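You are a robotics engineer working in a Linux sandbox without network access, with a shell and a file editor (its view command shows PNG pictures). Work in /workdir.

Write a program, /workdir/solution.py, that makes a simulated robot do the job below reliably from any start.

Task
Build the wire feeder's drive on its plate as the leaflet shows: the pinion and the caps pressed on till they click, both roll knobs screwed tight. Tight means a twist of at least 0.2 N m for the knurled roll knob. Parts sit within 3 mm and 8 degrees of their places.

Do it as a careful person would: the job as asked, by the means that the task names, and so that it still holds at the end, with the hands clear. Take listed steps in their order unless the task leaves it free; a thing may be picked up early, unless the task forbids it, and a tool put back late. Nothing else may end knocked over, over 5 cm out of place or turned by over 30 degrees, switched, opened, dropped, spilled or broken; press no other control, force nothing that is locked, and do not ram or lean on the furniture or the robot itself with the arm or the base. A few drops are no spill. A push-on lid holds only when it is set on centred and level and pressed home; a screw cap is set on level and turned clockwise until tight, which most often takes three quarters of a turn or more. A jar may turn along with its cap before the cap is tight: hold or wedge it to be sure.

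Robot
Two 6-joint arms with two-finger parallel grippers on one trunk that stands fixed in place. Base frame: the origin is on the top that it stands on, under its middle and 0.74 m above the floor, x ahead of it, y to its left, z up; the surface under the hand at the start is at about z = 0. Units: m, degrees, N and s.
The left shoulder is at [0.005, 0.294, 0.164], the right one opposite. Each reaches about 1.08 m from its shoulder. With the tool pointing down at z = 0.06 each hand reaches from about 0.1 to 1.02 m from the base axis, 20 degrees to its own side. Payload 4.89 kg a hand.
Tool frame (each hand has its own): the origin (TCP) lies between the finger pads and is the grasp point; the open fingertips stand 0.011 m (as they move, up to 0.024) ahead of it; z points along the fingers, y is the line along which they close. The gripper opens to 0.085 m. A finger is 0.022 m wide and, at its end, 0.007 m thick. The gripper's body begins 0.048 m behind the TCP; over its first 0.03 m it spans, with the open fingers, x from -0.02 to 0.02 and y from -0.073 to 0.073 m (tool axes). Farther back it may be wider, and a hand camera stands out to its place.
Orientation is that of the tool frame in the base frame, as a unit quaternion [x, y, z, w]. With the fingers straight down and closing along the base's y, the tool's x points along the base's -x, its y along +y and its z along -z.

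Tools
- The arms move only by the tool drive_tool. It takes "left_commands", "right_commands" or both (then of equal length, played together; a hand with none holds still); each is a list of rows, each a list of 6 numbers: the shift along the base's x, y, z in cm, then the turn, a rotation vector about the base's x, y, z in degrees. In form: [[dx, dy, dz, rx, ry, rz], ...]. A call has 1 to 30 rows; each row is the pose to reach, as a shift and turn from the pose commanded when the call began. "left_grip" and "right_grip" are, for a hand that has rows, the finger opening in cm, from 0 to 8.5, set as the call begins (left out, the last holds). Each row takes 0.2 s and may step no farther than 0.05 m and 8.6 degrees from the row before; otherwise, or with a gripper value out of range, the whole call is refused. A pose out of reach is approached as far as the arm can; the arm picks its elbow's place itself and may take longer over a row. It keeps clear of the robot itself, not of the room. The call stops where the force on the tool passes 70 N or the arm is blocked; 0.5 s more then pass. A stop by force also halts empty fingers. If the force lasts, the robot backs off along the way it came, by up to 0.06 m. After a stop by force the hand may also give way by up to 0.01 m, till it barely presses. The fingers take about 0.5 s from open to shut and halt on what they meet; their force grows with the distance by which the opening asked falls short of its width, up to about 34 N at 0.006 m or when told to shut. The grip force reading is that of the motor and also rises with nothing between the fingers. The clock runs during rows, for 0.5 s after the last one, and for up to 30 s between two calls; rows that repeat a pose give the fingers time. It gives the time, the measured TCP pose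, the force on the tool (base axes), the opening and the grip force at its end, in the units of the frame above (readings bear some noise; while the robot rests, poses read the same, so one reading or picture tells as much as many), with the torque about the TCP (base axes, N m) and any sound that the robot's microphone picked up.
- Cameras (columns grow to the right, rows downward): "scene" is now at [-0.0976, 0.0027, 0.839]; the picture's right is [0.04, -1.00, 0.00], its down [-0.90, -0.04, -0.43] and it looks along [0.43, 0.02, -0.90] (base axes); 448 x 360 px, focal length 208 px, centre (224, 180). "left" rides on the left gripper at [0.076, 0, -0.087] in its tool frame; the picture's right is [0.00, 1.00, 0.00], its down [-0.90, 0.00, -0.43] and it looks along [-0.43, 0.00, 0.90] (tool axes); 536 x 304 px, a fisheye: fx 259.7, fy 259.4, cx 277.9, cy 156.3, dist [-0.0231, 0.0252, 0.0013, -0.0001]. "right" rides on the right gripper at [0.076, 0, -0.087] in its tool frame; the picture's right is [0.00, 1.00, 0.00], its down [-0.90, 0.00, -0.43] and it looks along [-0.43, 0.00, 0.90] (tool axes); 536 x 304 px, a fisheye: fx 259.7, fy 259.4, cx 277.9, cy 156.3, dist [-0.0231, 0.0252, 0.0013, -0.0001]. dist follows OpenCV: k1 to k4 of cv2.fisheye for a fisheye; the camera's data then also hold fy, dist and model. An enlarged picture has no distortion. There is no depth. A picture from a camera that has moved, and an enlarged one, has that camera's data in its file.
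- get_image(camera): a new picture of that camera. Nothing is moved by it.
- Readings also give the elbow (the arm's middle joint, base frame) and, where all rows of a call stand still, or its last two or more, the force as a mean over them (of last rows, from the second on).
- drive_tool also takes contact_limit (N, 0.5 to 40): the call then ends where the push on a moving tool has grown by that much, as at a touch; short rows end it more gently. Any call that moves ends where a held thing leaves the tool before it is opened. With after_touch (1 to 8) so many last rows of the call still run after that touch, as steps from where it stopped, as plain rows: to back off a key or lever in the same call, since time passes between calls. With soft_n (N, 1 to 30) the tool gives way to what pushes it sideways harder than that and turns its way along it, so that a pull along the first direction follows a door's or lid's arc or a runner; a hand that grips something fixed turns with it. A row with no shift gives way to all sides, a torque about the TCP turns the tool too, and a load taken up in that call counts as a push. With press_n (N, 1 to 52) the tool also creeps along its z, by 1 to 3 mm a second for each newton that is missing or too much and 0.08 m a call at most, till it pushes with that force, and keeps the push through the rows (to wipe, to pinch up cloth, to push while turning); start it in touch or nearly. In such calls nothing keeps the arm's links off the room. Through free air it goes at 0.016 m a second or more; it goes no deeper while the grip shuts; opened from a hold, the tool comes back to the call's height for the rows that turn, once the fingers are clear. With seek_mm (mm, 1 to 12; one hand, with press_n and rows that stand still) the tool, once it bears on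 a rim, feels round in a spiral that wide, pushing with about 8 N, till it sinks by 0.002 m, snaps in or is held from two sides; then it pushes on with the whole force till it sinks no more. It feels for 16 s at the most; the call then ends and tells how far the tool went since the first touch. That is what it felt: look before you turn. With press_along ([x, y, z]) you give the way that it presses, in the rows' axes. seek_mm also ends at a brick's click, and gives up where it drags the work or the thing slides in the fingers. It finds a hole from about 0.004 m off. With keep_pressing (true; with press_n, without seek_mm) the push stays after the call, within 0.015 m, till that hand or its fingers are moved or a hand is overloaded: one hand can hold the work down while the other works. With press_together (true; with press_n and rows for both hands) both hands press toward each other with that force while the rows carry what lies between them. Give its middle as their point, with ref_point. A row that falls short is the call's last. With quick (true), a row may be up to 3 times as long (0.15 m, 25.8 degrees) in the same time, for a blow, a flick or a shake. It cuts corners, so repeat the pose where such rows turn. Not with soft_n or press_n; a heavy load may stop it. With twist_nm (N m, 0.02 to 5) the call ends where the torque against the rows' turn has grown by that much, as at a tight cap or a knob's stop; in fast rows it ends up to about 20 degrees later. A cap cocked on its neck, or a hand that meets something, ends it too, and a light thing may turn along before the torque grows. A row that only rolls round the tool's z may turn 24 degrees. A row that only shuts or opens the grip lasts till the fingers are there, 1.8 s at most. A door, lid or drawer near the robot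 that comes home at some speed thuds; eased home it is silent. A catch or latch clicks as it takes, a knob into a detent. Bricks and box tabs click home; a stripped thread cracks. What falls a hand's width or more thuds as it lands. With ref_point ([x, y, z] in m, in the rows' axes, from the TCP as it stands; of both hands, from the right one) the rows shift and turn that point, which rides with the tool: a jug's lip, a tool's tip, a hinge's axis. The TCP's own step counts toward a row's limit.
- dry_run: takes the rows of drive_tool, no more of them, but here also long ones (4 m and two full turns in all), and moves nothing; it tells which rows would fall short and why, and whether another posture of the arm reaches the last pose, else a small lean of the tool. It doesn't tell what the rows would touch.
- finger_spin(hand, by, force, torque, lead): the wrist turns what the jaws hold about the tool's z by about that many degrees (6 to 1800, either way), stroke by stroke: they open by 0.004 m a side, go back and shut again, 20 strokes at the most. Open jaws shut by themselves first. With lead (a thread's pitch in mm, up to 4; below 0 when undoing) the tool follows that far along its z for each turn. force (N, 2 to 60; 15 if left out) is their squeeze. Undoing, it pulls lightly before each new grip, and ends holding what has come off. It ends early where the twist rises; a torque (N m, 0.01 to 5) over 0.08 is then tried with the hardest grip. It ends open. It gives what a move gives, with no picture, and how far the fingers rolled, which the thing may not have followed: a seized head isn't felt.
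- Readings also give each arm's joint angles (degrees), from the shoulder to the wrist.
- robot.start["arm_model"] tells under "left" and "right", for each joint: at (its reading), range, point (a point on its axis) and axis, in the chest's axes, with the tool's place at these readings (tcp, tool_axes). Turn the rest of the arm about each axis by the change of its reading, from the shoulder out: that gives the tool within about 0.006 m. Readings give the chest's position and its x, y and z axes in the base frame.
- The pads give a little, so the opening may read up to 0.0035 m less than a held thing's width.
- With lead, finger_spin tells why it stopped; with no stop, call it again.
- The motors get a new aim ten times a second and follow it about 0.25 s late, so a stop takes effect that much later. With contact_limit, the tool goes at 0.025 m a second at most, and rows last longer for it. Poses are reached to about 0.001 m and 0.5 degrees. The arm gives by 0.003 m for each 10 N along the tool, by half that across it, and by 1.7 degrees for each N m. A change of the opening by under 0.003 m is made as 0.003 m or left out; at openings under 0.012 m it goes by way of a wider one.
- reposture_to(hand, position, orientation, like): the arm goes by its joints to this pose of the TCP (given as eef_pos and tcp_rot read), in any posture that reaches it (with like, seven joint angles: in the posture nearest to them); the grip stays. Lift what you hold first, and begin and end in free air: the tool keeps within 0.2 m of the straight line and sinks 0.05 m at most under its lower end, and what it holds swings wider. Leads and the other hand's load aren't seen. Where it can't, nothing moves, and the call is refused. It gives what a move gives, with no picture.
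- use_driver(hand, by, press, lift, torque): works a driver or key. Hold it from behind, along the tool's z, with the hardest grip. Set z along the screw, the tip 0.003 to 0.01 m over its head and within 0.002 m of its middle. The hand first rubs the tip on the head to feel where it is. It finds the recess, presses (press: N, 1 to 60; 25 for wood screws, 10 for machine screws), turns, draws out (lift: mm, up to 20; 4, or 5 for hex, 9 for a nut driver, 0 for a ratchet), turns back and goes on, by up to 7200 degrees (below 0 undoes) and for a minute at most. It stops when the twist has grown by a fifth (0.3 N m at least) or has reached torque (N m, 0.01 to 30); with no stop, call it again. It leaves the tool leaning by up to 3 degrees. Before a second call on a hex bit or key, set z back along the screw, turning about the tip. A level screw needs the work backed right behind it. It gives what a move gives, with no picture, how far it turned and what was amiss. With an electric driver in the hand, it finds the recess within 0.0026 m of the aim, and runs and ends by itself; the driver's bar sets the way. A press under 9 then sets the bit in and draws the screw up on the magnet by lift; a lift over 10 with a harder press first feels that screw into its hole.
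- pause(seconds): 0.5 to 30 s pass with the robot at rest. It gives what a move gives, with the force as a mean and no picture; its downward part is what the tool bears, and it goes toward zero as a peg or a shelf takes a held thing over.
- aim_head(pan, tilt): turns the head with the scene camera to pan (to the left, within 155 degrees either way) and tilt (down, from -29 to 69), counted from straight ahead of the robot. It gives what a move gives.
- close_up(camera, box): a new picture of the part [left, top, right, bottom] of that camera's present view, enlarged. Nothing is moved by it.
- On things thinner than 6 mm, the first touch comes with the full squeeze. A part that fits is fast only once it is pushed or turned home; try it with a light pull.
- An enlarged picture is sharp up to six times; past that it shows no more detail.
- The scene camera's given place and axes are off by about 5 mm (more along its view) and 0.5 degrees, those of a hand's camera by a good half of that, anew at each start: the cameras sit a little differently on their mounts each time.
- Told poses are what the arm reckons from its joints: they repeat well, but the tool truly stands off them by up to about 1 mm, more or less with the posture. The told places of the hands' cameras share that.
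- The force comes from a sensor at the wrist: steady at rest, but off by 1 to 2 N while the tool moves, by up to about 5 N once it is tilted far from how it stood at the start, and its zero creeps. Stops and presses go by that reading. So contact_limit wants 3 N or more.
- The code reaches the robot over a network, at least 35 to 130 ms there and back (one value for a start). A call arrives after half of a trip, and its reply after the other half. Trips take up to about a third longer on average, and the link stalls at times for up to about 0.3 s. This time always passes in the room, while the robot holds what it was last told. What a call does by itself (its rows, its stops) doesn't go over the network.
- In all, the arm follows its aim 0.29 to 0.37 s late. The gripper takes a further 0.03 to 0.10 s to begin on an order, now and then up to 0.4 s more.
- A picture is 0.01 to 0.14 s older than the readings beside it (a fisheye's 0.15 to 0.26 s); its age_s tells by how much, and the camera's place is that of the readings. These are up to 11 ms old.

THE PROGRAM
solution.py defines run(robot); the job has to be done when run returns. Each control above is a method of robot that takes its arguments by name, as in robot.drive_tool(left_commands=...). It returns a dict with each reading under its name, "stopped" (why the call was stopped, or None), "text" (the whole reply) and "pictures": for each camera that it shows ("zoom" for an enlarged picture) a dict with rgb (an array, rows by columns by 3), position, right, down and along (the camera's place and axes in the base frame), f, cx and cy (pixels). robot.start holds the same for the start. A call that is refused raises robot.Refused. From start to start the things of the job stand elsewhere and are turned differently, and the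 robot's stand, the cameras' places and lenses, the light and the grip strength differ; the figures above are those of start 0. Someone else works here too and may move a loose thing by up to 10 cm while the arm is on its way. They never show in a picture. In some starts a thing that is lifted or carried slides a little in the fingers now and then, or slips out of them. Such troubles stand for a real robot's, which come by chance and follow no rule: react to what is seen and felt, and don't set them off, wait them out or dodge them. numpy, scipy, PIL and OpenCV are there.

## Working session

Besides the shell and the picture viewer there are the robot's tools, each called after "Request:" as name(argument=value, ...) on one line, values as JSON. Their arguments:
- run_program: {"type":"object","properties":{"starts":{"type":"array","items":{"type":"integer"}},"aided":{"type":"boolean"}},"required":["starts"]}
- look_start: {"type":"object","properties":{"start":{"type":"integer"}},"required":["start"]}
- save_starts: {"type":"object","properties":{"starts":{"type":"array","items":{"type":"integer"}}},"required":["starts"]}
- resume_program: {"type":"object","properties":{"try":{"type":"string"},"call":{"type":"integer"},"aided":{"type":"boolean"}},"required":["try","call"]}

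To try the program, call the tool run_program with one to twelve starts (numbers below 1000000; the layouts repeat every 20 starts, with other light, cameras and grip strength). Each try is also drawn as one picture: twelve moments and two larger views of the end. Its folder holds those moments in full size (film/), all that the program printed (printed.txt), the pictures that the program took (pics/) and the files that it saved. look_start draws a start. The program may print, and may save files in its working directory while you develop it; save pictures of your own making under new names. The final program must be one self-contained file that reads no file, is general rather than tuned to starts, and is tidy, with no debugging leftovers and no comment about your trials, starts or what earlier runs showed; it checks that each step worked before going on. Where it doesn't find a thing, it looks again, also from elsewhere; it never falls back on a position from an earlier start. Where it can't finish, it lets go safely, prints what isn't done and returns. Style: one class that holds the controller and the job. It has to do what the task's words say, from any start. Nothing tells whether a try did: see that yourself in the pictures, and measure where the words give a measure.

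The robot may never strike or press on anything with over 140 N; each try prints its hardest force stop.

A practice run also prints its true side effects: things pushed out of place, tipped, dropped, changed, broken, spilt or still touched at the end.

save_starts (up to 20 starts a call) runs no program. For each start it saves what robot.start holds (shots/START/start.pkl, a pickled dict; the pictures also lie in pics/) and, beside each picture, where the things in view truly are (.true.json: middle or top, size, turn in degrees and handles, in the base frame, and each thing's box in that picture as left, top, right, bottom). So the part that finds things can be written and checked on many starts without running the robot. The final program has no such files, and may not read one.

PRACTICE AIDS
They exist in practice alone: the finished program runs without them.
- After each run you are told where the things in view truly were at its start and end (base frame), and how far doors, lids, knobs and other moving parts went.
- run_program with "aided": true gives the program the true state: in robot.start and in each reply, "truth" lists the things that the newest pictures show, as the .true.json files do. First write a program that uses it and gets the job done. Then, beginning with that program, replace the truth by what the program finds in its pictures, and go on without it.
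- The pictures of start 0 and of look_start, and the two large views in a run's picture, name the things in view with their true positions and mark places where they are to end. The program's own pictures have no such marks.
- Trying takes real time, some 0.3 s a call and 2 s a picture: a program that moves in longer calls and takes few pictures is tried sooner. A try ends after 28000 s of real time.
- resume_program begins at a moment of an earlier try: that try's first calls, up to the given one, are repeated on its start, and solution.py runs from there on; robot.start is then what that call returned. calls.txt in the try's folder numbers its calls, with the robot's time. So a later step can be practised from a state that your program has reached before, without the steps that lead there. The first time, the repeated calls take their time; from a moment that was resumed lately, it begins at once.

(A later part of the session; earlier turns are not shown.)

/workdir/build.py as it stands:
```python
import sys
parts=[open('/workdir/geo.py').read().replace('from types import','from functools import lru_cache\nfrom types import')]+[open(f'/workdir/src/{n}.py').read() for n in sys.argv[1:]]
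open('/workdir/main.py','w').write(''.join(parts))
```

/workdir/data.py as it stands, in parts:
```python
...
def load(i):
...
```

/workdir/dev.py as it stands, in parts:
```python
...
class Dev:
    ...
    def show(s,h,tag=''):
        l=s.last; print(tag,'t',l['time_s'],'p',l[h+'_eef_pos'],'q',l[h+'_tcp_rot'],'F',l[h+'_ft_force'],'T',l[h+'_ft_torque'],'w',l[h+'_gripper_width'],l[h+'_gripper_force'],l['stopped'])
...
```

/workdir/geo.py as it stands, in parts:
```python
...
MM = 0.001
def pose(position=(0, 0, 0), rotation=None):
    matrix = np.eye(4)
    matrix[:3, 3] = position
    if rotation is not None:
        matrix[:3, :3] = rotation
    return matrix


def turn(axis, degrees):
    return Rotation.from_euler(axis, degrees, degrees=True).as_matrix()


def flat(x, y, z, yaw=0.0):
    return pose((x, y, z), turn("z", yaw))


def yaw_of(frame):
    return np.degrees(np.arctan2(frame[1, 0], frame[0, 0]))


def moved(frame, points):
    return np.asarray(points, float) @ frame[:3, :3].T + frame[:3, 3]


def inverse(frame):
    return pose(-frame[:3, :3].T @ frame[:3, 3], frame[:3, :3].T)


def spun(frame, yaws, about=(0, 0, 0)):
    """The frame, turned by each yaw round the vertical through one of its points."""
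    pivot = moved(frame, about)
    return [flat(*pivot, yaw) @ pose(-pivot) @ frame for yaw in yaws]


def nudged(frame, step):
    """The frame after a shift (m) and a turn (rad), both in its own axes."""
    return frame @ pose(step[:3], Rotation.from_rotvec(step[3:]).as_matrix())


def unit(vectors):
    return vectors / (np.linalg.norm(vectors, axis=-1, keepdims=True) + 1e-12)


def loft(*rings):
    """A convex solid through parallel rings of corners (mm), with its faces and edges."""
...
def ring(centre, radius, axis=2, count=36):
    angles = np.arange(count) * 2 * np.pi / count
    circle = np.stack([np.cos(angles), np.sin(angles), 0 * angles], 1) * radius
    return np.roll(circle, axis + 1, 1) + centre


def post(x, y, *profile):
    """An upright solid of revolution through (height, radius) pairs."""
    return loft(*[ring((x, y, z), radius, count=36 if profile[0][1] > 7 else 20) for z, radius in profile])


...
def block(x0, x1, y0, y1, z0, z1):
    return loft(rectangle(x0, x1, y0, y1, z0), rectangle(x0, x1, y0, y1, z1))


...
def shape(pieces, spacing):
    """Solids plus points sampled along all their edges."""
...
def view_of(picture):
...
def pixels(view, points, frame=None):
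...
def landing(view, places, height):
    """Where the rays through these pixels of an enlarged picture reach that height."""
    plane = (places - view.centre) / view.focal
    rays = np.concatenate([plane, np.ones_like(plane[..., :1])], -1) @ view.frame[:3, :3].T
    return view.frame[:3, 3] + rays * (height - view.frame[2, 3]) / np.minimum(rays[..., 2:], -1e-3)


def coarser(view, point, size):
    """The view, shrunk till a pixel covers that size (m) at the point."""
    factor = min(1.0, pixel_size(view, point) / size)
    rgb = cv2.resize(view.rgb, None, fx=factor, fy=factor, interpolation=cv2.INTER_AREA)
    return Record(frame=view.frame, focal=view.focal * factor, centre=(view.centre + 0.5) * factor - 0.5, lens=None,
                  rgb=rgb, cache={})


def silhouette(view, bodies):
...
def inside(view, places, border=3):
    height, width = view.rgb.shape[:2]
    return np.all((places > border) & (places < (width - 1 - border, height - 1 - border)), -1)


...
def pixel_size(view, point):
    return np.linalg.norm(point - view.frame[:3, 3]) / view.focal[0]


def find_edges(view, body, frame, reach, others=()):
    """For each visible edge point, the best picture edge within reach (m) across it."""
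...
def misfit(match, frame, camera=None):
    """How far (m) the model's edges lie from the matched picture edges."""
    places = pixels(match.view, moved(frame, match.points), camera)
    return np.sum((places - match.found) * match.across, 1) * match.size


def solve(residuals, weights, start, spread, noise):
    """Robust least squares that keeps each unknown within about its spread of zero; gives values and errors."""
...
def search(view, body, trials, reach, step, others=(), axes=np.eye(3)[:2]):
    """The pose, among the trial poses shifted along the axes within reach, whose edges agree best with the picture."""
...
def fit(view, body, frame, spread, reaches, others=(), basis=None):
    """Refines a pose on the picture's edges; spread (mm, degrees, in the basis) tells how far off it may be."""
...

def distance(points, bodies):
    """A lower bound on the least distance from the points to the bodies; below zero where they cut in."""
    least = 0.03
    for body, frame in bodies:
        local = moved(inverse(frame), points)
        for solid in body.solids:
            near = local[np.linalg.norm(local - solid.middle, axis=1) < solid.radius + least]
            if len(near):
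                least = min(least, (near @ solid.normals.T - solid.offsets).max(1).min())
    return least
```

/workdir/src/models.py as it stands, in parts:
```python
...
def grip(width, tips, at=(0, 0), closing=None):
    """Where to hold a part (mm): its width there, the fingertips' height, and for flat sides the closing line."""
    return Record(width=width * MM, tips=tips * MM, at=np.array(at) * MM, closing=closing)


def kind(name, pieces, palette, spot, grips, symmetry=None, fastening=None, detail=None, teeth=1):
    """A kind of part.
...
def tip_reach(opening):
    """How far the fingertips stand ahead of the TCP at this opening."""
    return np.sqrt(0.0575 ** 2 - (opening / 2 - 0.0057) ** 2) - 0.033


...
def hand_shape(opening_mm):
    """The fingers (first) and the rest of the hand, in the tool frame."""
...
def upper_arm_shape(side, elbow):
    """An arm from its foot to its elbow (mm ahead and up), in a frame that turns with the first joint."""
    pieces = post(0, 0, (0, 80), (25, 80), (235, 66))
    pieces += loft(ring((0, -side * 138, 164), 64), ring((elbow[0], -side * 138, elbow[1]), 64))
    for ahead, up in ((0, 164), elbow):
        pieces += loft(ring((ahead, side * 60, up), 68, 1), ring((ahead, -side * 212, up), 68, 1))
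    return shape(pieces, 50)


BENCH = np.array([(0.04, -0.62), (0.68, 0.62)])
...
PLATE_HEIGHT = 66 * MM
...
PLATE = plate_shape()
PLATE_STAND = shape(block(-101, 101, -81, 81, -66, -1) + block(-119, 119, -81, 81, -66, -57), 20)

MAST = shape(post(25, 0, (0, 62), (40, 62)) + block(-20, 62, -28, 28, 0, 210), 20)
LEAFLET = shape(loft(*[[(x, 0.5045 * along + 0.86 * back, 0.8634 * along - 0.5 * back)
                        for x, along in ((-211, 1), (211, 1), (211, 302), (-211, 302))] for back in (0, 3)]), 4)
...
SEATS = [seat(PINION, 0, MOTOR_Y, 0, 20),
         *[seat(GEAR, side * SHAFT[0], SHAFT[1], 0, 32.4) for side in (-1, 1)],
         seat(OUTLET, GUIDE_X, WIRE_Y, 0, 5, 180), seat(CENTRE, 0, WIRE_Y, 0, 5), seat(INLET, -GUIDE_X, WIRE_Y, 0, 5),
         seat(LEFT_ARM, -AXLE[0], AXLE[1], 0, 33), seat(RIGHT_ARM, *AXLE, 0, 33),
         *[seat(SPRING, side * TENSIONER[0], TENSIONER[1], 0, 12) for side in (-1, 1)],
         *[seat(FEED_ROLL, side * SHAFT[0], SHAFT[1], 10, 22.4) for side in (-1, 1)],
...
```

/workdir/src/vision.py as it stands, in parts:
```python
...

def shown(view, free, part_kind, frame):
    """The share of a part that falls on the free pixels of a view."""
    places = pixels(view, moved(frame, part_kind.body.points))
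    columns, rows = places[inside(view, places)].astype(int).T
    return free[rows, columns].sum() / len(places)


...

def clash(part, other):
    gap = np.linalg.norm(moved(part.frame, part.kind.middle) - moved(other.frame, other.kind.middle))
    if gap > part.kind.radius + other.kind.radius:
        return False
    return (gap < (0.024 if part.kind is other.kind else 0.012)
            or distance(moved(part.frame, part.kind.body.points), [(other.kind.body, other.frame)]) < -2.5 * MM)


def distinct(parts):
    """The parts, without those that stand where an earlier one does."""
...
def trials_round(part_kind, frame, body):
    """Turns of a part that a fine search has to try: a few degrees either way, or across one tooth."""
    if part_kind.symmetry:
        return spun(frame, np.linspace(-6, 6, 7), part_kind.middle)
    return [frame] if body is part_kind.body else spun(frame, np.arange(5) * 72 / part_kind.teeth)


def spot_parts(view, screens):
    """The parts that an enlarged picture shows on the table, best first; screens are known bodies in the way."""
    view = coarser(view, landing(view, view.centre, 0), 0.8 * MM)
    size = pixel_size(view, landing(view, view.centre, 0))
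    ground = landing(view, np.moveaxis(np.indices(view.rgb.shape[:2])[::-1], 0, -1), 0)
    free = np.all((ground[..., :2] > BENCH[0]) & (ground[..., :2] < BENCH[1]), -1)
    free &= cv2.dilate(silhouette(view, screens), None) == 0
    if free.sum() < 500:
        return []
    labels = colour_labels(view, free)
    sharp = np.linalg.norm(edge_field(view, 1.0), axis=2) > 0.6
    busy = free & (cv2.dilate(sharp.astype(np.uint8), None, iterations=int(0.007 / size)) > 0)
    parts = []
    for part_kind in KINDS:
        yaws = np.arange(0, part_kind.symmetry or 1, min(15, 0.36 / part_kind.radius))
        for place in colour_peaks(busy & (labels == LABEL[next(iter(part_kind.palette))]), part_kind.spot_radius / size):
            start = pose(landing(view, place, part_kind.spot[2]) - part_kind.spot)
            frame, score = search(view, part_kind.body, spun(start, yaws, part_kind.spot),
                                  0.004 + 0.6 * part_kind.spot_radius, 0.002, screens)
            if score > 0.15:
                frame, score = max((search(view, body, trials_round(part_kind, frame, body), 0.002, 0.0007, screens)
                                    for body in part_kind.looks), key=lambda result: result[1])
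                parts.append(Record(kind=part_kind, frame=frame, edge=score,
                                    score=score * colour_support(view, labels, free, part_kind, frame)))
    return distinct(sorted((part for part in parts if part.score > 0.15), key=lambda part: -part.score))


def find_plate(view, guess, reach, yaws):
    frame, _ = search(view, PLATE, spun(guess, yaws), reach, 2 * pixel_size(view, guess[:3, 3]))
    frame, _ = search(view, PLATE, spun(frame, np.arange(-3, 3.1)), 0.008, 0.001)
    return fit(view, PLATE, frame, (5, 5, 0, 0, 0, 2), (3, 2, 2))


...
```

```bash
cd /workdir && python - <<'E'
s=open('geo.py').read()
s=s.replace('''def distance(points, bodies):
    """A lower bound on the least distance from the points to the bodies; below zero where they cut in."""
    least = 0.03
''','''def distance(points, bodies, least=0.02):
    """A lower bound, up to least, on the distance from the points to the bodies; below zero where they cut in."""
''')
open('geo.py','w').write(s)
s=open('src/models.py').read()
s=s.replace('''    """An arm from its foot to its elbow (mm ahead and up), in a frame that turns with the first joint."""
    pieces = post(0, 0, (0, 80), (25, 80), (235, 66))
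    pieces += loft(ring((0, -side * 138, 164), 64), ring((elbow[0], -side * 138, elbow[1]), 64))
''','''    """An arm from its shoulder to its elbow (mm ahead and up), in a frame that turns with the first joint."""
    pieces = loft(ring((0, -side * 138, 164), 64), ring((elbow[0], -side * 138, elbow[1]), 64))
''')
s=s.replace('''MAST = shape(''','''TABLE = shape(block(-500, 1000, -900, 900, -50, 0), 500)
ARM_FOOT = shape(post(0, 0, (0, 80), (25, 80), (235, 66)), 50)
MAST = shape(''')
open('src/models.py','w').write(s)
s=open('src/vision.py').read()
s=s.replace('''def spot_parts(view, screens):
    """The parts that an enlarged picture shows on the table, best first; screens are known bodies in the way."""
    view = coarser(view, landing(view, view.centre, 0), 0.8 * MM)
    size = pixel_size(view, landing(view, view.centre, 0))
    ground = landing(view, np.moveaxis(np.indices(view.rgb.shape[:2])[::-1], 0, -1), 0)
    free = np.all((ground[..., :2] > BENCH[0]) & (ground[..., :2] < BENCH[1]), -1)
    free &= cv2.dilate(silhouette(view, screens), None) == 0
    if free.sum() < 500:
        return []
''','''def bench_pixels(view, screens):
    """The pixels of an enlarged picture that look at the bench past the screens, which are known bodies."""
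    ground = landing(view, np.moveaxis(np.indices(view.rgb.shape[:2])[::-1], 0, -1), 0)
    on_bench = np.all((ground[..., :2] > BENCH[0]) & (ground[..., :2] < BENCH[1]), -1)
    return on_bench & (cv2.dilate(silhouette(view, screens), None) == 0)


def spot_parts(view, free, screens):
    """The parts that stand on the free pixels of a view, best first."""
    if free.sum() < 500:
        return []
    size = pixel_size(view, landing(view, view.centre, 0))
''')
s=s.replace("Record(kind=part_kind, frame=frame, edge=score,\n                                    score=","Record(kind=part_kind, frame=frame,\n                                    score=")
s=s.replace("if part.score > 0.15)","if part.score > 0.45)")
s=s.replace('''def shown(view, free, part_kind, frame):
    """The share of a part that falls on the free pixels of a view."""
    places = pixels(view, moved(frame, part_kind.body.points))
    columns, rows = places[inside(view, places)].astype(int).T
    return free[rows, columns].sum() / len(places)
''','''def on_mask(view, mask, points):
    places = pixels(view, points)
    within = inside(view, places)
    columns, rows = (places * within[:, None]).astype(int).T
    return within & mask[rows, columns]


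def shown(view, free, part_kind, frame):
    """The share of a part that falls on the free pixels of a view."""
    return on_mask(view, free, moved(frame, part_kind.body.points)).mean()
''')
s=s.replace('''def clash(part, other):
    gap = np.linalg.norm(moved(part.frame, part.kind.middle) - moved(other.frame, other.kind.middle))
''','''def middle_of(part):
    return moved(part.frame, part.kind.middle)


def clash(part, other):
    gap = np.linalg.norm(middle_of(part) - middle_of(other))
''')
s=s.replace('''def find_plate(''','''def locate(view, part_kind, frame, reach, spread, others, basis=None, axes=np.eye(3)[:2]):
    """The exact pose of a part that is within reach of this one along the axes, and how well it fits."""
    if reach > 2 * MM:
        coarse = coarser(view, frame[:3, 3], 0.7 * MM)
        frame, _ = search(coarse, part_kind.body, trials_round(part_kind, frame, part_kind.body), reach, 0.0015, others, axes)
    body = part_kind.looks[-1]
    frame, _ = search(view, body, trials_round(part_kind, frame, body), 2 * MM, 0.5 * MM, others, axes)
    return fit(view, body, frame, spread, (1.2, 0.8, 0.6), others, basis)


def find_plate(''')
open('src/vision.py','w').write(s)
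E
cat > src/control.py <<'E'


SIDE = {"left": 1, "right": -1}
OTHER = {"left": "right", "right": "left"}
OPEN = 0.085
CARRY_HEIGHT = 0.165
UP = np.array([0, 0, 1.0, 0, 0])
HOVER = 0.045
PICK_GAP, RELEASE_GAP = 0.010, 0.004
KNOB_PITCH_MM, KNOB_TWIST = 1.25, 0.3
ATTEMPTS = 8


def stance(position, yaw, lean=0.0):
    """A tool pose as x, y, z, yaw and lean; lean tips the fingers about their closing line, away from the camera."""
    return np.r_[position, yaw, lean].astype(float)


def frame_of(target):
    return pose(target[:3], turn("z", target[3]) @ turn("y", 180 - target[4]))


def stance_of(tool, near_yaw):
    yaw = np.degrees(np.arctan2(-tool[0, 1], tool[1, 1]))
    return stance(tool[:3, 3], near_yaw + (yaw - near_yaw + 180) % 360 - 180,
                  np.degrees(np.arctan2(-tool[2, 0], -tool[2, 2])))


def lifted(target):
    """The stance, drawn back along the fingers to the height at which things are carried."""
    fingers = frame_of(target)[:3, 2]
    return stance(target[:3] + fingers * max(0.0, CARRY_HEIGHT - target[2]) / fingers[2], *target[3:])


def room(target, opening, obstacles):
    """The clearance that a hand has at this stance."""
    fingers, _, whole = hand_shape(round(opening / MM))
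    return distance(moved(frame_of(target), np.vstack([fingers.points, whole.points])), obstacles, 0.008)


def check(condition, trouble):
    if not condition:
        raise RuntimeError(trouble)


class WireDriveBuilder:
    """Drives the robot and builds the wire drive."""

    def __init__(self, robot):
        self.robot = robot
        self.state = dict(robot.start)
        self.shoulder = {hand: np.array(robot.start["arm_model"][hand]["point"][0][:2]) for hand in SIDE}
        self.lens = {camera: view_of(picture) for camera, picture in robot.start["pictures"].items()}
        self.mount = {hand: inverse(self.tool(hand)) @ self.lens[hand].frame for hand in SIDE}
        self.mount_error = {hand: np.zeros(6) for hand in SIDE}
        self.scene_error = pose()
        self.hand = "left"
        self.sounds = []
        self.plate = {}
        self.leaflet = []
        self.loose = []
        self.fitted = []
        self.held = None

    # Controller: every motion is made by the working hand while the other one is parked.

    def call(self, control, **arguments):
        reply = getattr(self.robot, control)(**arguments)
        self.state.update(reply)
        self.sounds.append(str(reply.get("heard") or ""))
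        return reply

    def tool(self, hand=None):
        hand = hand or self.hand
        return pose(self.state[hand + "_eef_pos"], Rotation.from_quat(self.state[hand + "_tcp_rot"]).as_matrix())

    def opening(self):
        return self.state[self.hand + "_gripper_width"]

    def here(self):
        angles = self.state[self.hand + "_joint angles"]
        return stance_of(self.tool(), SIDE[self.hand] * (angles[-1] - angles[0]))

    def heading(self, position):
        """The yaw at which the wrist is in the middle of its range, with the hand at this position."""
        dx, dy = position[:2] - self.shoulder[self.hand]
        return np.degrees(np.arctan2(dy, dx) + SIDE[self.hand] * np.arcsin(min(0.7, 0.134 / np.hypot(dx, dy))))

    def stance_for(self, tool):
        return stance_of(tool, self.heading(tool[:3, 3] - 0.25 * tool[:3, 2]))

    def strain(self, target):
        """How far (degrees) the wrist is turned from its middle; endless where the arm cannot fold or turn so far."""
        wrist = target[:3] - 0.25 * frame_of(target)[:3, 2]
        turned = abs(target[3] - self.heading(wrist))
        return turned if turned < 168 and np.linalg.norm(wrist[:2] - self.shoulder[self.hand]) > 0.25 else np.inf

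    def divided(self, route, step, swing):
        """Small steps from here through the route that never cut closer past the arm's foot than its corners do."""
        points, foot = [self.here()], self.shoulder[self.hand]
        for target in route:
            change = target - points[-1]
            count = int(np.ceil(max(np.linalg.norm(change[:3]) / step, np.hypot(*change[3:]) / swing, 0.1)))
            line = np.linspace(points[-1], target, count + 1)
            radii = np.linalg.norm(line[:, :2] - foot, axis=1, keepdims=True)
            line[:, :2] = foot + (line[:, :2] - foot) * np.maximum(1, min(radii[0, 0], radii[-1, 0], 0.3) / radii)
            points += list(line[1:])
        return points[1:]

    def rows_to(self, targets):
        tool = self.tool()
        turns = Rotation.from_matrix([frame_of(target)[:3, :3] @ tool[:3, :3].T for target in targets])
        return np.hstack([(np.array(targets)[:, :3] - tool[:3, 3]) * 100, turns.as_rotvec(degrees=True)])

    def drive(self, rows, opening=None, **options):
        options[self.hand + "_commands"] = np.round(rows, 4).tolist()
        if opening is not None:
            options[self.hand + "_grip"] = float(np.clip(opening, 0, OPEN) * 100)
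        return self.call("drive_tool", **options)

    def move(self, *route, opening=None, step=0.035, **options):
        """Moves through the stances; false if the hand was stopped or fell short."""
        points = self.divided(route, step, 7.5)
        while points:
            batch, points = points[:22], points[22:]
            reply = self.drive(self.rows_to(batch + ([] if points else batch[-1:])), opening, **options)
            if reply["stopped"] or np.linalg.norm(self.here()[:3] - batch[-1][:3]) > 0.006:
                return False
        return True

    def settle(self, target):
        for _ in range(3):
            error = np.abs(self.here() - target)
            if np.all(error < (0.2 * MM, 0.2 * MM, 0.8 * MM, 0.3, 0.3)):
                break
            self.move(target)

    def feel_down(self, target):
        """Goes down to the stance till something is touched; gives how far above it the hand stopped."""
        self.move(target - UP * MM, step=0.003, contact_limit=6)
        return self.here()[2] - target[2]

    def press(self, force, **options):
        self.drive(np.zeros((8, 6)), press_n=force, press_along=[0, 0, -1], **options)

    def set_grip(self, opening):
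        self.drive(np.zeros((3, 6)), opening)

    def reaches(self, *targets):
        route = [lifted(self.here())] + [way for target in targets for way in (lifted(target), target, lifted(target))]
        rows = self.rows_to(self.divided(route[:-1], 1.0, 60))
        for before, row in zip(rows[:-1, 3:], rows[1:, 3:]):
            row[:] = min((row + laps * unit(row) for laps in (-360, 0, 360)), key=lambda way: np.linalg.norm(way - before))
        return "every row is in reach" in self.robot.dry_run(**{self.hand + "_commands": rows.tolist()})["text"]

    def travel(self, target, opening=None):
        arrived = self.move(lifted(self.here()), lifted(target), target, opening=opening)
        check(arrived or self.move(target), "the hand was held up on its way")

    def park(self):
        place = stance((0.40, SIDE[self.hand] * 0.42, 0.33), 0)
        if np.linalg.norm(self.here()[:3] - place[:3]) > 0.01:
            self.move(lifted(self.here() + UP * 0.02), place)

    def work_with(self, hand):
        if hand != self.hand:
            self.park()
            self.hand = hand

    def nearer_hand(self, point):
        return min(SIDE, key=lambda hand: np.linalg.norm(point[:2] - self.shoulder[hand]) - 0.1 * (hand == self.hand))

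    # Seeing

    def close_up(self, point, size):
        """An enlarged picture from the hand's camera that shows about size (m) round the point."""
        lens, error = self.lens[self.hand], self.mount_error[self.hand]
        camera = nudged(self.tool() @ self.mount[self.hand], error)
        height, width = lens.rgb.shape[:2]
        half = int(np.clip(lens.focal[0] * np.arctan(size / 2 / np.linalg.norm(point - camera[:3, 3])),
                           width / 12, height / 2))
        u, v = np.clip(pixels(lens, point, camera), half, (width - half, height - half)).astype(int).tolist()
        reply = self.robot.close_up(camera=self.hand, box=[u - half, v - half, u + half, v + half])
        view = view_of(reply["pictures"]["zoom"])
        view.told, view.frame = view.frame, nudged(view.frame, error)
        view.robot = [(hand_shape(round(self.opening() / MM))[1], self.tool())]
        return view

    def scene_view(self, centre, half_x, half_y):
        """An enlarged picture of a level rectangle from the head's camera."""
        lens = self.lens["scene"]
        size = np.array(lens.rgb.shape[1::-1])
        corners = pixels(lens, [np.add(centre, (x, y, 0)) for x in (-half_x, half_x) for y in (-half_y, half_y)])
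        half = min(0.5, np.max(np.ptp(corners, axis=0) / size) / 2) * size
        middle = np.clip((corners.min(0) + corners.max(0)) / 2, half, size - half)
        reply = self.robot.close_up(camera="scene", box=np.r_[middle - half, middle + half].astype(int).tolist())
        view = view_of(reply["pictures"]["zoom"])
        view.frame, view.robot = self.scene_error @ view.frame, []
        for hand, side in SIDE.items():
            arm = flat(*self.shoulder[hand], 0, -side * self.state[hand + "_joint angles"][0])
            view.robot.append((upper_arm_shape(side, moved(inverse(arm), self.state[hand + "_elbow"])[::2] / MM), arm))
        return view

    def facing(self, point, yaw, lean, range_):
        """The stance from which the hand's camera looks straight at the point from that far."""
        camera = frame_of(stance((0, 0, 0), yaw, lean)) @ self.mount[self.hand]
        return stance(point - camera[:3, 2] * range_ - camera[:3, 3], yaw, lean)

    def assembly(self, plate=None):
        plate = self.plate[self.hand] if plate is None else plate
        return [(seat.kind.body, plate @ seat.frame) for seat in self.fitted]

    def fixtures(self):
        plate = self.plate[self.hand]
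        return ([(PLATE, plate), (PLATE_STAND, plate), (MAST, pose())] + self.assembly() + self.leaflet
                + [(ARM_FOOT, flat(*foot, 0)) for foot in self.shoulder.values()])

    def obstacles(self, but=None):
        return self.fixtures() + [(TABLE, pose())] + [(part.kind.body, part.frame) for part in self.loose if part is not but]

    def find_fixtures(self):
        """Finds the plate and the leaflet, and how the cameras truly sit."""
        for hand in SIDE:
            self.hand = hand
            self.park()
        for tilt, reach, half in ((None, 0.16, 0.3), (64, 0.24, 0.36), (56, 0.3, 0.45)):
            if tilt:
                self.call("aim_head", pan=0, tilt=tilt)
                self.lens["scene"] = view_of(self.robot.get_image(camera="scene")["pictures"]["scene"])
            seen, quality = find_plate(self.scene_view((0.42, 0, 0.08), 0.27, half), reach)
            if quality > 0.35:
                break
        check(quality > 0.35, "the plate was not found")
        for hand in SIDE:
            self.work_with(hand)
            self.calibrate(self.plate.get(OTHER[hand], seen))
        self.park()
        self.scene_error = self.plate[self.hand] @ inverse(seen)
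        plate = self.plate[self.hand]
        self.leaflet = [(LEAFLET, find_leaflet(self.scene_view(moved(plate, (0, 0.24, 0.05)), 0.2, 0.38), plate))]

    def calibrate(self, plate):
        """Finds the plate as this arm reckons it and the true seat of its camera, from several sides."""
        views, matches = [], []
        for yaw, lean, range_ in ((0, -22, 0.25), (50, 0, 0.23), (-30, 18, 0.21), (-110, 0, 0.23)):
            self.travel(self.facing(plate[:3, 3], yaw * SIDE[self.hand], lean, range_), OPEN)
            view = self.close_up(plate[:3, 3], 0.22)
            frame, _ = search(view, PLATE, spun(plate, (-2, 0, 2)), 0.01 if views else 0.02, 0.002, view.robot)
            frame, quality = fit(view, PLATE, frame, (5, 5, 5, 1, 1, 2), (4, 3, 2, 1.2, 0.8), view.robot)
            if quality > 0.3:
                plate = plate if views else flat(*frame[:2, 3], PLATE_HEIGHT, yaw_of(frame))
                views.append(view)
                matches.append(find_edges(view, PLATE, frame, 0.7 * MM, view.robot))
        check(len(views) > 1, "the hand's camera does not see the plate")

        def residuals(values):
            frame, mount, sways = nudged(plate, values[:6]), values[6:12], values[12:].reshape(-1, 6)
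            return np.concatenate([misfit(match, frame, nudged(nudged(view.told, mount), sway))
                                   for match, view, sway in zip(matches, views, sways)])

        spread = np.r_[0.01, 0.01, 0.002, 0.002, 0.002, 0.05, [0.004] * 3, [0.008] * 3,
                       ([0.0002] * 3 + [0.0004] * 3) * len(views)]
        values, weights = np.zeros(len(spread)), np.concatenate([match.weight for match in matches])
        for noise in (3, 1, 0.3, 0.15):
            values, _ = solve(residuals, weights, values, spread, noise * MM)
        self.plate[self.hand], self.mount_error[self.hand] = nudged(plate, values[:6]), values[6:12]

    def observe(self, view, spots=np.zeros((0, 3))):
        """Brings the list of loose parts up to date with a view; gives those of the spots that it does not show."""
        screens = self.fixtures() + view.robot
        view = coarser(view, landing(view, view.centre, 0), 0.8 * MM)
        free = bench_pixels(view, screens)
        unseen = [part for part in self.loose if shown(view, free, part.kind, part.frame) < 0.97]
        found = spot_parts(view, free, screens)
        self.loose = distinct(sorted(found + unseen, key=lambda part: -part.score - 0.2 * any(part is new for new in found)))
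        return spots[~on_mask(view, cv2.erode(free.astype(np.uint8), None, iterations=22) > 0, spots)]

    def look_at(self, point, spots=np.zeros((0, 3)), yaw=0):
        """Looks at the bench round a point with the nearer hand's camera."""
        self.work_with(self.nearer_hand(point))
        dx, dy = point[:2] - self.shoulder[self.hand]
        for lean in (-12, -28, -45, -58):
            target = self.facing(np.r_[point[:2], 0], np.degrees(np.arctan2(dy, dx)) + yaw, lean, 0.29)
            if np.isfinite(self.strain(target)) and room(target, OPEN, self.fixtures()) > 0.007 and self.reaches(target):
                self.travel(target, OPEN)
                return self.observe(self.close_up(np.r_[point[:2], 0], 0.28), spots)
        return spots

    def survey(self, enough):
        """Looks over the bench from the head, then with the hands where that is hidden, till enough is found."""
        bench = np.mgrid[0.10:0.57:0.02, -0.54:0.55:0.02, 0:1].reshape(3, -1).T
        bench = bench[[distance(spot[None] + (0, 0, 0.01), self.fixtures()) > 0.012 for spot in bench]]
        spots = bench
        self.park()
        for x in (0.22, 0.47):
            for y in (-0.42, -0.14, 0.14, 0.42):
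                spots = self.observe(self.scene_view((x, y, 0), 0.15, 0.17), spots)
        for spots, yaw in ((spots, 0), (bench, 35)):
            for _ in range(16):
                if enough() or not len(spots):
                    break
                gaps = np.linalg.norm(spots[:, None] - spots, axis=2)
                best = np.argmax(np.sum(gaps < 0.09, 1) / (1 + np.linalg.norm(spots[:, :2] - (0.2, 0), axis=1)) ** 2)
                spots = self.look_at(spots[best], spots[gaps[best] > 0.05], yaw)

    def all_found(self):
        known = [part.kind.name for part in self.loose + self.fitted]
        return all(known.count(seat.kind.name) >= sum(other.kind is seat.kind for other in SEATS) for seat in SEATS)

    def forget(self, part):
        self.loose = [other for other in self.loose if other is not part]

    # Planning

    def holding_stance(self, frame, hold, yaw, lean):
        """The stance that holds a part with this pose by this grip."""
        tips = moved(frame, np.r_[hold.at, hold.tips + 0.011 * abs(np.sin(np.radians(lean)))])
        return self.stance_for(frame_of(stance(tips, yaw, lean)) @ pose((0, 0, -tip_reach(hold.width))))

    def grasps(self, part, leans=(0,), skews=(0,)):
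        """The ways to take a part, each with its merit, by the room that the open fingers have."""
        obstacles = self.obstacles(but=part)
        for rank, hold in enumerate(part.kind.grips):
            yaws = np.arange(0, 360, 10) if hold.closing is None else [
                yaw_of(part.frame) + hold.closing + side + skew for side in (-90, 90) for skew in skews]
            for target in (self.holding_stance(part.frame, hold, yaw, lean) for yaw in yaws for lean in leans):
                if np.isfinite(self.strain(target)):
                    clear = room(target, hold.width + PICK_GAP, obstacles)
                    merit = min(clear, 0.006) / MM - 2 * rank - self.strain(target) / 100 - abs(target[4]) / 25
                    yield Record(hold=hold, stance=target, clear=clear, merit=merit,
                                 relative=inverse(frame_of(target)) @ part.frame)

    def placings(self, grasp, goals, obstacles):
        """The ways to bring a part, held by this grasp, to one of the goal poses."""
        for goal in goals:
            target = self.stance_for(goal @ inverse(grasp.relative))
            if np.isfinite(self.strain(target)):
                clear = room(target, grasp.hold.width + RELEASE_GAP, obstacles)
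                yield Record(goal=goal, stance=target, clear=clear,
                             merit=2 * min(clear, 0.003) / MM - self.strain(target) / 100)

    def plan_fitting(self, part, seat):
        """An upright grasp that also suits the seat, with the part's pose there; None if there is none."""
        goals = spun(self.plate[self.hand] @ seat.frame, np.arange(0, 360, part.kind.symmetry or 10))
        grasps = sorted((grasp for grasp in self.grasps(part) if grasp.clear > MM), key=lambda grasp: -grasp.merit)
        plans = [(grasp, placing) for grasp in (grasps if part.kind.symmetry else grasps[:3])
                 for placing in self.placings(grasp, goals, self.fixtures()) if placing.clear > -0.3 * MM]
        for grasp, placing in sorted(plans, key=lambda plan: -plan[0].merit - plan[1].merit)[:6]:
            if self.reaches(grasp.stance, placing.stance):
                return grasp, placing.goal
        return None

    def plan_moving(self, part):
        """Any grasp, leaning if need be, by which a part can be moved to a better place."""
        grasps = self.grasps(part, (0, -15, 15, -28, 28, -40, 40, -50, -60), (0, -20, 20))
        return next((grasp for grasp in sorted(grasps, key=lambda grasp: -grasp.merit)[:25]
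                     if grasp.clear > -2 * MM and self.reaches(grasp.stance)), None)

    def spare_place(self):
        """The stance that sets the held part down on a clear patch of the bench, well within reach."""
        here, obstacles = self.here(), self.obstacles()
        standing = [body for body in obstacles if body[0] is not TABLE]
        spots = [moved(flat(*self.shoulder[self.hand], 0, -SIDE[self.hand] * angle), (radius, 0, 0))
                 for radius in np.arange(0.3, 0.47, 0.02) for angle in range(-12, 80, 4)]
        spots.sort(key=lambda spot: 0.03 * np.linalg.norm(spot - here[:3]) - distance([spot + (0, 0, 0.008)], standing, 0.08))
        for spot in spots[:12]:
            goals = spun(pose(spot - self.held.kind.middle * (1, 1, 0)), np.arange(0, 360, 20), self.held.kind.middle)
            placing = max(self.placings(self.held, goals, obstacles), key=lambda way: way.merit, default=None)
            if placing and self.reaches(placing.stance):
                return placing
        raise RuntimeError("there is no room to set it down")

    # The job

    def holds(self):
        return self.held is not None and abs(self.opening() - self.held.hold.width) < 0.005

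    def check_hold(self):
        check(self.holds(), "it is not in the fingers")

    def pick(self, part, grasp):
        part_kind, hold = part.kind, grasp.hold
        self.travel(grasp.stance + UP * HOVER, OPEN)
        view = self.close_up(middle_of(part), 2 * part_kind.radius + 0.04)
        frame, quality = locate(view, part_kind, part.frame, 0.009, (3, 3, 0.3, 0, 0, 4), self.fixtures() + view.robot)
        self.forget(part)
        if quality < 0.35:
            self.look_at(middle_of(part))
            raise RuntimeError("it is no longer where it was seen")
        turned = yaw_of(frame @ inverse(part.frame)) if part_kind.symmetry else 0
        target = self.holding_stance(frame, hold, grasp.stance[3] + turned, grasp.stance[4])
        self.move(target + UP * 0.034, opening=hold.width + PICK_GAP)
        check(self.feel_down(target + UP * MM) < 2 * MM, "something is in the fingers' way")
        self.set_grip(0)
        relative = inverse(self.tool()) @ frame
        relative[1, 3] -= moved(relative, np.r_[hold.at, hold.tips])[1]
        self.held = Record(kind=part_kind, hold=hold, relative=relative)
        self.check_hold()
        self.move(self.here() + UP * HOVER)

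    def release(self):
        self.set_grip(self.opening() + RELEASE_GAP)
        self.held = None
        self.move(self.here() + UP * HOVER)

    def set_aside(self):
        """Sets the held part down on a clear patch of the bench."""
        placing = self.spare_place()
        self.travel(placing.stance + UP * HOVER)
        self.check_hold()
        self.feel_down(placing.stance - UP * 0.003)
        self.loose.append(Record(kind=self.held.kind, frame=placing.goal, score=0.0))
        self.release()

    def let_go(self):
        """Ends a step that went wrong, with the hand empty and clear."""
        if self.holds():
            self.move(self.here() + UP * HOVER)
            self.set_aside()
        elif self.opening() < 0.06:
            self.release()
        self.held = None
        self.move(lifted(self.here()))

    def fetch(self, seat):
        """Takes a part for the seat; gives the pose in which it is to sit there."""
        def nearest(point):
            parts = [part for part in self.loose if part.kind is seat.kind]
            return min(parts, key=lambda part: np.linalg.norm(middle_of(part) - point), default=None)

        for _ in range(6):
            if not nearest(0):
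                self.survey(lambda: nearest(0))
            check(nearest(0), "no such part is to be seen")
            point = middle_of(nearest(self.tool()[:3, 3]))
            self.look_at(point)
            part = nearest(point)
            if part and np.linalg.norm(middle_of(part) - point) < 0.12:
                self.work_with(self.nearer_hand(middle_of(part)))
                plan = self.plan_fitting(part, seat)
                if plan:
                    self.pick(part, plan[0])
                    return plan[1]
                grasp = self.plan_moving(part)
                check(grasp, "the fingers cannot get at it")
                self.pick(part, grasp)
                self.set_aside()
        raise RuntimeError("it could not be taken in a grip that suits its place")

    def aim(self, seat, goal):
        """Sees the held part and the plate in one picture; gives the stance that has the part at the goal."""
        held, tool, plate = self.held, self.tool(), self.plate[self.hand]
        frame = tool @ held.relative
        view = self.close_up(moved(frame, held.kind.middle), 0.1)
        basis = tool @ pose(moved(held.relative, np.r_[held.hold.at, held.hold.tips]))
        frame, quality = locate(view, held.kind, frame, 0.005, (2, 2, 0.3, 0, 0, 4), view.robot, basis)
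        check(quality > 0.3, "it has shifted in the fingers")
        held.relative = inverse(tool) @ frame
        if not held.kind.symmetry:
            goal = flat(*goal[:3, 3], yaw_of(frame))
        others = view.robot + [(held.kind.body, frame)] + self.assembly()
        seen, _ = fit(view, PLATE, plate, (0.7, 0.7, 0.4, 0.05, 0.05, 0.15), (1.2, 0.8, 0.6), others)
        return stance_of(seen @ inverse(plate) @ goal @ inverse(held.relative), self.here()[3])

    def insert(self, seat, goal):
        """Lowers the held part on to its pin or into its pocket; gives the stance that has it home."""
        home = self.stance_for(goal @ inverse(self.held.relative))
        above = UP * (seat.entry + 0.006)
        slack = {None: 1.5, "press": 4.0, "screw": 9.0}[seat.kind.fastening] * MM
        self.travel(lifted(home))
        for attempt in range(4):
            self.check_hold()
            self.move(home + above + UP * 0.004, contact_limit=6)
            self.check_hold()
            home = self.aim(seat, goal)
            self.settle(home + above)
            high, before = self.feel_down(home), np.inf
            while slack < high < before - MM and self.holds():
                self.press(10, **({"seek_mm": 4} if attempt > 1 else {}))
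                high, before = self.here()[2] - home[2], high
            self.check_hold()
            if high <= slack:
                return home
            self.move(self.here() + UP * (above[2] - high))
        raise RuntimeError("it does not go on to its place")

    def clicked(self):
        return any("snap" in sound or "click" in sound for sound in self.sounds)

    def push(self, seat, force):
        """Pushes a part down with the shut fingertips."""
        top = moved(self.plate[self.hand] @ seat.frame, np.r_[seat.kind.grips[0].at, seat.kind.corners[:, 2].max()])
        target = stance(top + (0, 0, tip_reach(0)), self.here()[3])
        self.travel(target + UP * (seat.entry + 0.01), 0)
        self.feel_down(target - UP * 0.003)
        self.press(force)
        self.move(self.here() + UP * 0.02)

    def press_on(self, seat):
        self.press(30)
        self.release()
        for force in (40, 50):
            if not self.clicked():
                self.push(seat, force)
        check(self.clicked(), "it did not click")

    def screw_on(self, home):
        self.press(5)
        for _ in range(5):
            reply = self.call("finger_spin", hand=self.hand, by=720, force=20, torque=KNOB_TWIST, lead=KNOB_PITCH_MM)
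            tight = "twist" in (reply["stopped"] or "")
            if tight:
                break
            if self.here()[2] < home[2]:
                self.move(self.here() + UP * (home[2] - self.here()[2]))
        self.held = None
        self.move(self.here() + UP * HOVER)
        check(tight, "it did not get tight")

    def seated(self, seat, goal):
        """Looks whether a part sits at the goal."""
        self.move(lifted(self.here()), opening=OPEN)
        plate = self.plate[self.hand]
        view = self.close_up(moved(goal, seat.kind.middle), 2 * seat.kind.radius + 0.06)
        others = view.robot + self.assembly()
        seen, _ = fit(view, PLATE, plate, (0.7, 0.7, 0.4, 0.05, 0.05, 0.15), (1.2, 0.8, 0.6), others + [(seat.kind.body, goal)])
        goal = seen @ inverse(plate) @ goal
        frame, quality = locate(view, seat.kind, goal, 0.008, (0.5, 0.5, 2, 1, 1, 4), others + [(PLATE, seen)], axes=np.eye(3)[2:])
        return quality > 0.3 and np.linalg.norm(frame[:3, 3] - goal[:3, 3]) < 2.8 * MM

    def install(self, seat):
        goal = self.fetch(seat)
        self.sounds.clear()
        home = self.insert(seat, goal)
        if seat.kind.fastening == "press":
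            self.press_on(seat)
        elif seat.kind.fastening == "screw":
            self.screw_on(home)
        else:
            self.release()
        if not self.seated(seat, goal):
            self.push(seat, 15)
            check(self.seated(seat, goal), "it does not sit at its place")
        self.fitted.append(seat)

    def complete(self, seat):
        for _ in range(ATTEMPTS):
            try:
                return self.install(seat)
            except (RuntimeError, self.robot.Refused) as trouble:
                print(f"{seat.name}: {trouble}")
                self.let_go()
        raise RuntimeError(f"the {seat.name} could not be fitted")

    def build(self):
        try:
            self.find_fixtures()
            self.survey(self.all_found)
            for seat in SEATS:
                self.complete(seat)
        except (RuntimeError, self.robot.Refused) as trouble:
            print(f"Stopped: {trouble}")
        self.park()
        missing = [seat.name for seat in SEATS[len(self.fitted):]]
        print("Not done: " + ", ".join(missing) if missing else "The wire drive is built.")


def run(robot):
    WireDriveBuilder(robot).build()
E
python - <<'E'
s=open('/workdir/src/vision.py').read()
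s=s[:s.index('def find_plate(')]+'''def find_plate(view, reach):
    trials = spun(flat(0.33, 0, PLATE_HEIGHT, -90), np.arange(-36, 37, 3))
    frame, _ = search(view, PLATE, trials, reach, 2 * pixel_size(view, trials[0][:3, 3]))
    frame, _ = search(view, PLATE, spun(frame, np.arange(-3, 3.1)), 0.008, 0.001)
    return fit(view, PLATE, frame, (5, 5, 0, 0, 0, 2), (3, 2, 2))


def find_leaflet(view, plate):
    """The leaflet stands behind the plate and faces the same way, more or less."""
    trials = [trial for x in np.arange(-0.24, 0.25, 0.08)
              for trial in spun(plate @ flat(x, 0.19, -PLATE_HEIGHT), np.arange(-24, 25, 2))]
    frame, _ = search(view, LEAFLET, trials, 0.08, 0.004, [(PLATE_STAND, plate)])
    return search(view, LEAFLET, spun(frame, np.arange(-2, 2.1, 0.5)), 0.012, 0.001, [(PLATE_STAND, plate)])[0]
'''
open('/workdir/src/vision.py','w').write(s)
E
cd /workdir && python build.py models vision control && python -c "import main"; python - <<'E'
import json,glob
t=json.load(open(glob.glob('/workdir/shots/3/pics/*scene*.true.json')[0]))
print(t if len(str(t))<1500 else str(t)[:1500])
E
```

```text
{'time_s': 0.0, 'things': [{'name': 'centre wire guide', 'centre': [0.206, -0.108, 0.014], 'size': [0.028, 0.012, 0.027], 'yaw': -86.0, 'tilt': 0, 'foot_top_z': [0.0, 0.027], 'box': [242, 197, 250, 203]}, {'name': 'inlet wire guide', 'centre': [0.144, 0.212, 0.013], 'size': [0.037, 0.016, 0.026], 'yaw': -91.0, 'tilt': 0, 'foot_top_z': [0.0, 0.026], 'box': [162, 215, 172, 221]}, {'name': 'outlet wire guide', 'centre': [0.167, -0.187, 0.013], 'size': [0.037, 0.016, 0.026], 'yaw': -74.0, 'tilt': 0, 'foot_top_z': [0.0, 0.026], 'box': [261, 205, 270, 212]}, {'name': 'roll gear', 'centre': [0.34, 0.122, 0.005], 'size': [0.039, 0.039, 0.01], 'yaw': -109.0, 'tilt':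 0, 'foot_top_z': [0.0, 0.01], 'box': [187, 170, 194, 179]}, {'name': 'grooved feed roll', 'centre': [0.338, 0.257, 0.007], 'size': [0.039, 0.039, 0.014], 'yaw': -108.0, 'tilt': 0, 'foot_top_z': [0.0, 0.014], 'box': [156, 171, 165, 180]}, {'name': 'plain pressure roll', 'centre': [0.201, 0.308, 0.007], 'size': [0.038, 0.038, 0.014], 'yaw': -68.0, 'tilt': 0, 'foot_top_z': [0.0, 0.014], 'box': [140, 201, 151, 211]}, {'name': 'left pressure arm', 'centre': [0.428, 0.209, 0.017], 'size': [0.084, 0.054, 0.033], 'yaw': -89.0, 'tilt': 0, 'foot_top_z': [0.0, 0.033], 'box': [163, 151, 182, 164]}, {'name': 'spring tensioner', 'centre': [0.456, 0.404, 0.012], 'size': [0.021, 0.056, 0.024], 'yaw': -89.0, 'tilt': 0, 'foot_top_z': [0.0, 0.024], 'box': [127, 147, 134, 159]}, {'name': 'roll gear', 'centre': [0.323, -0.207, 0.005], 'size': 
```

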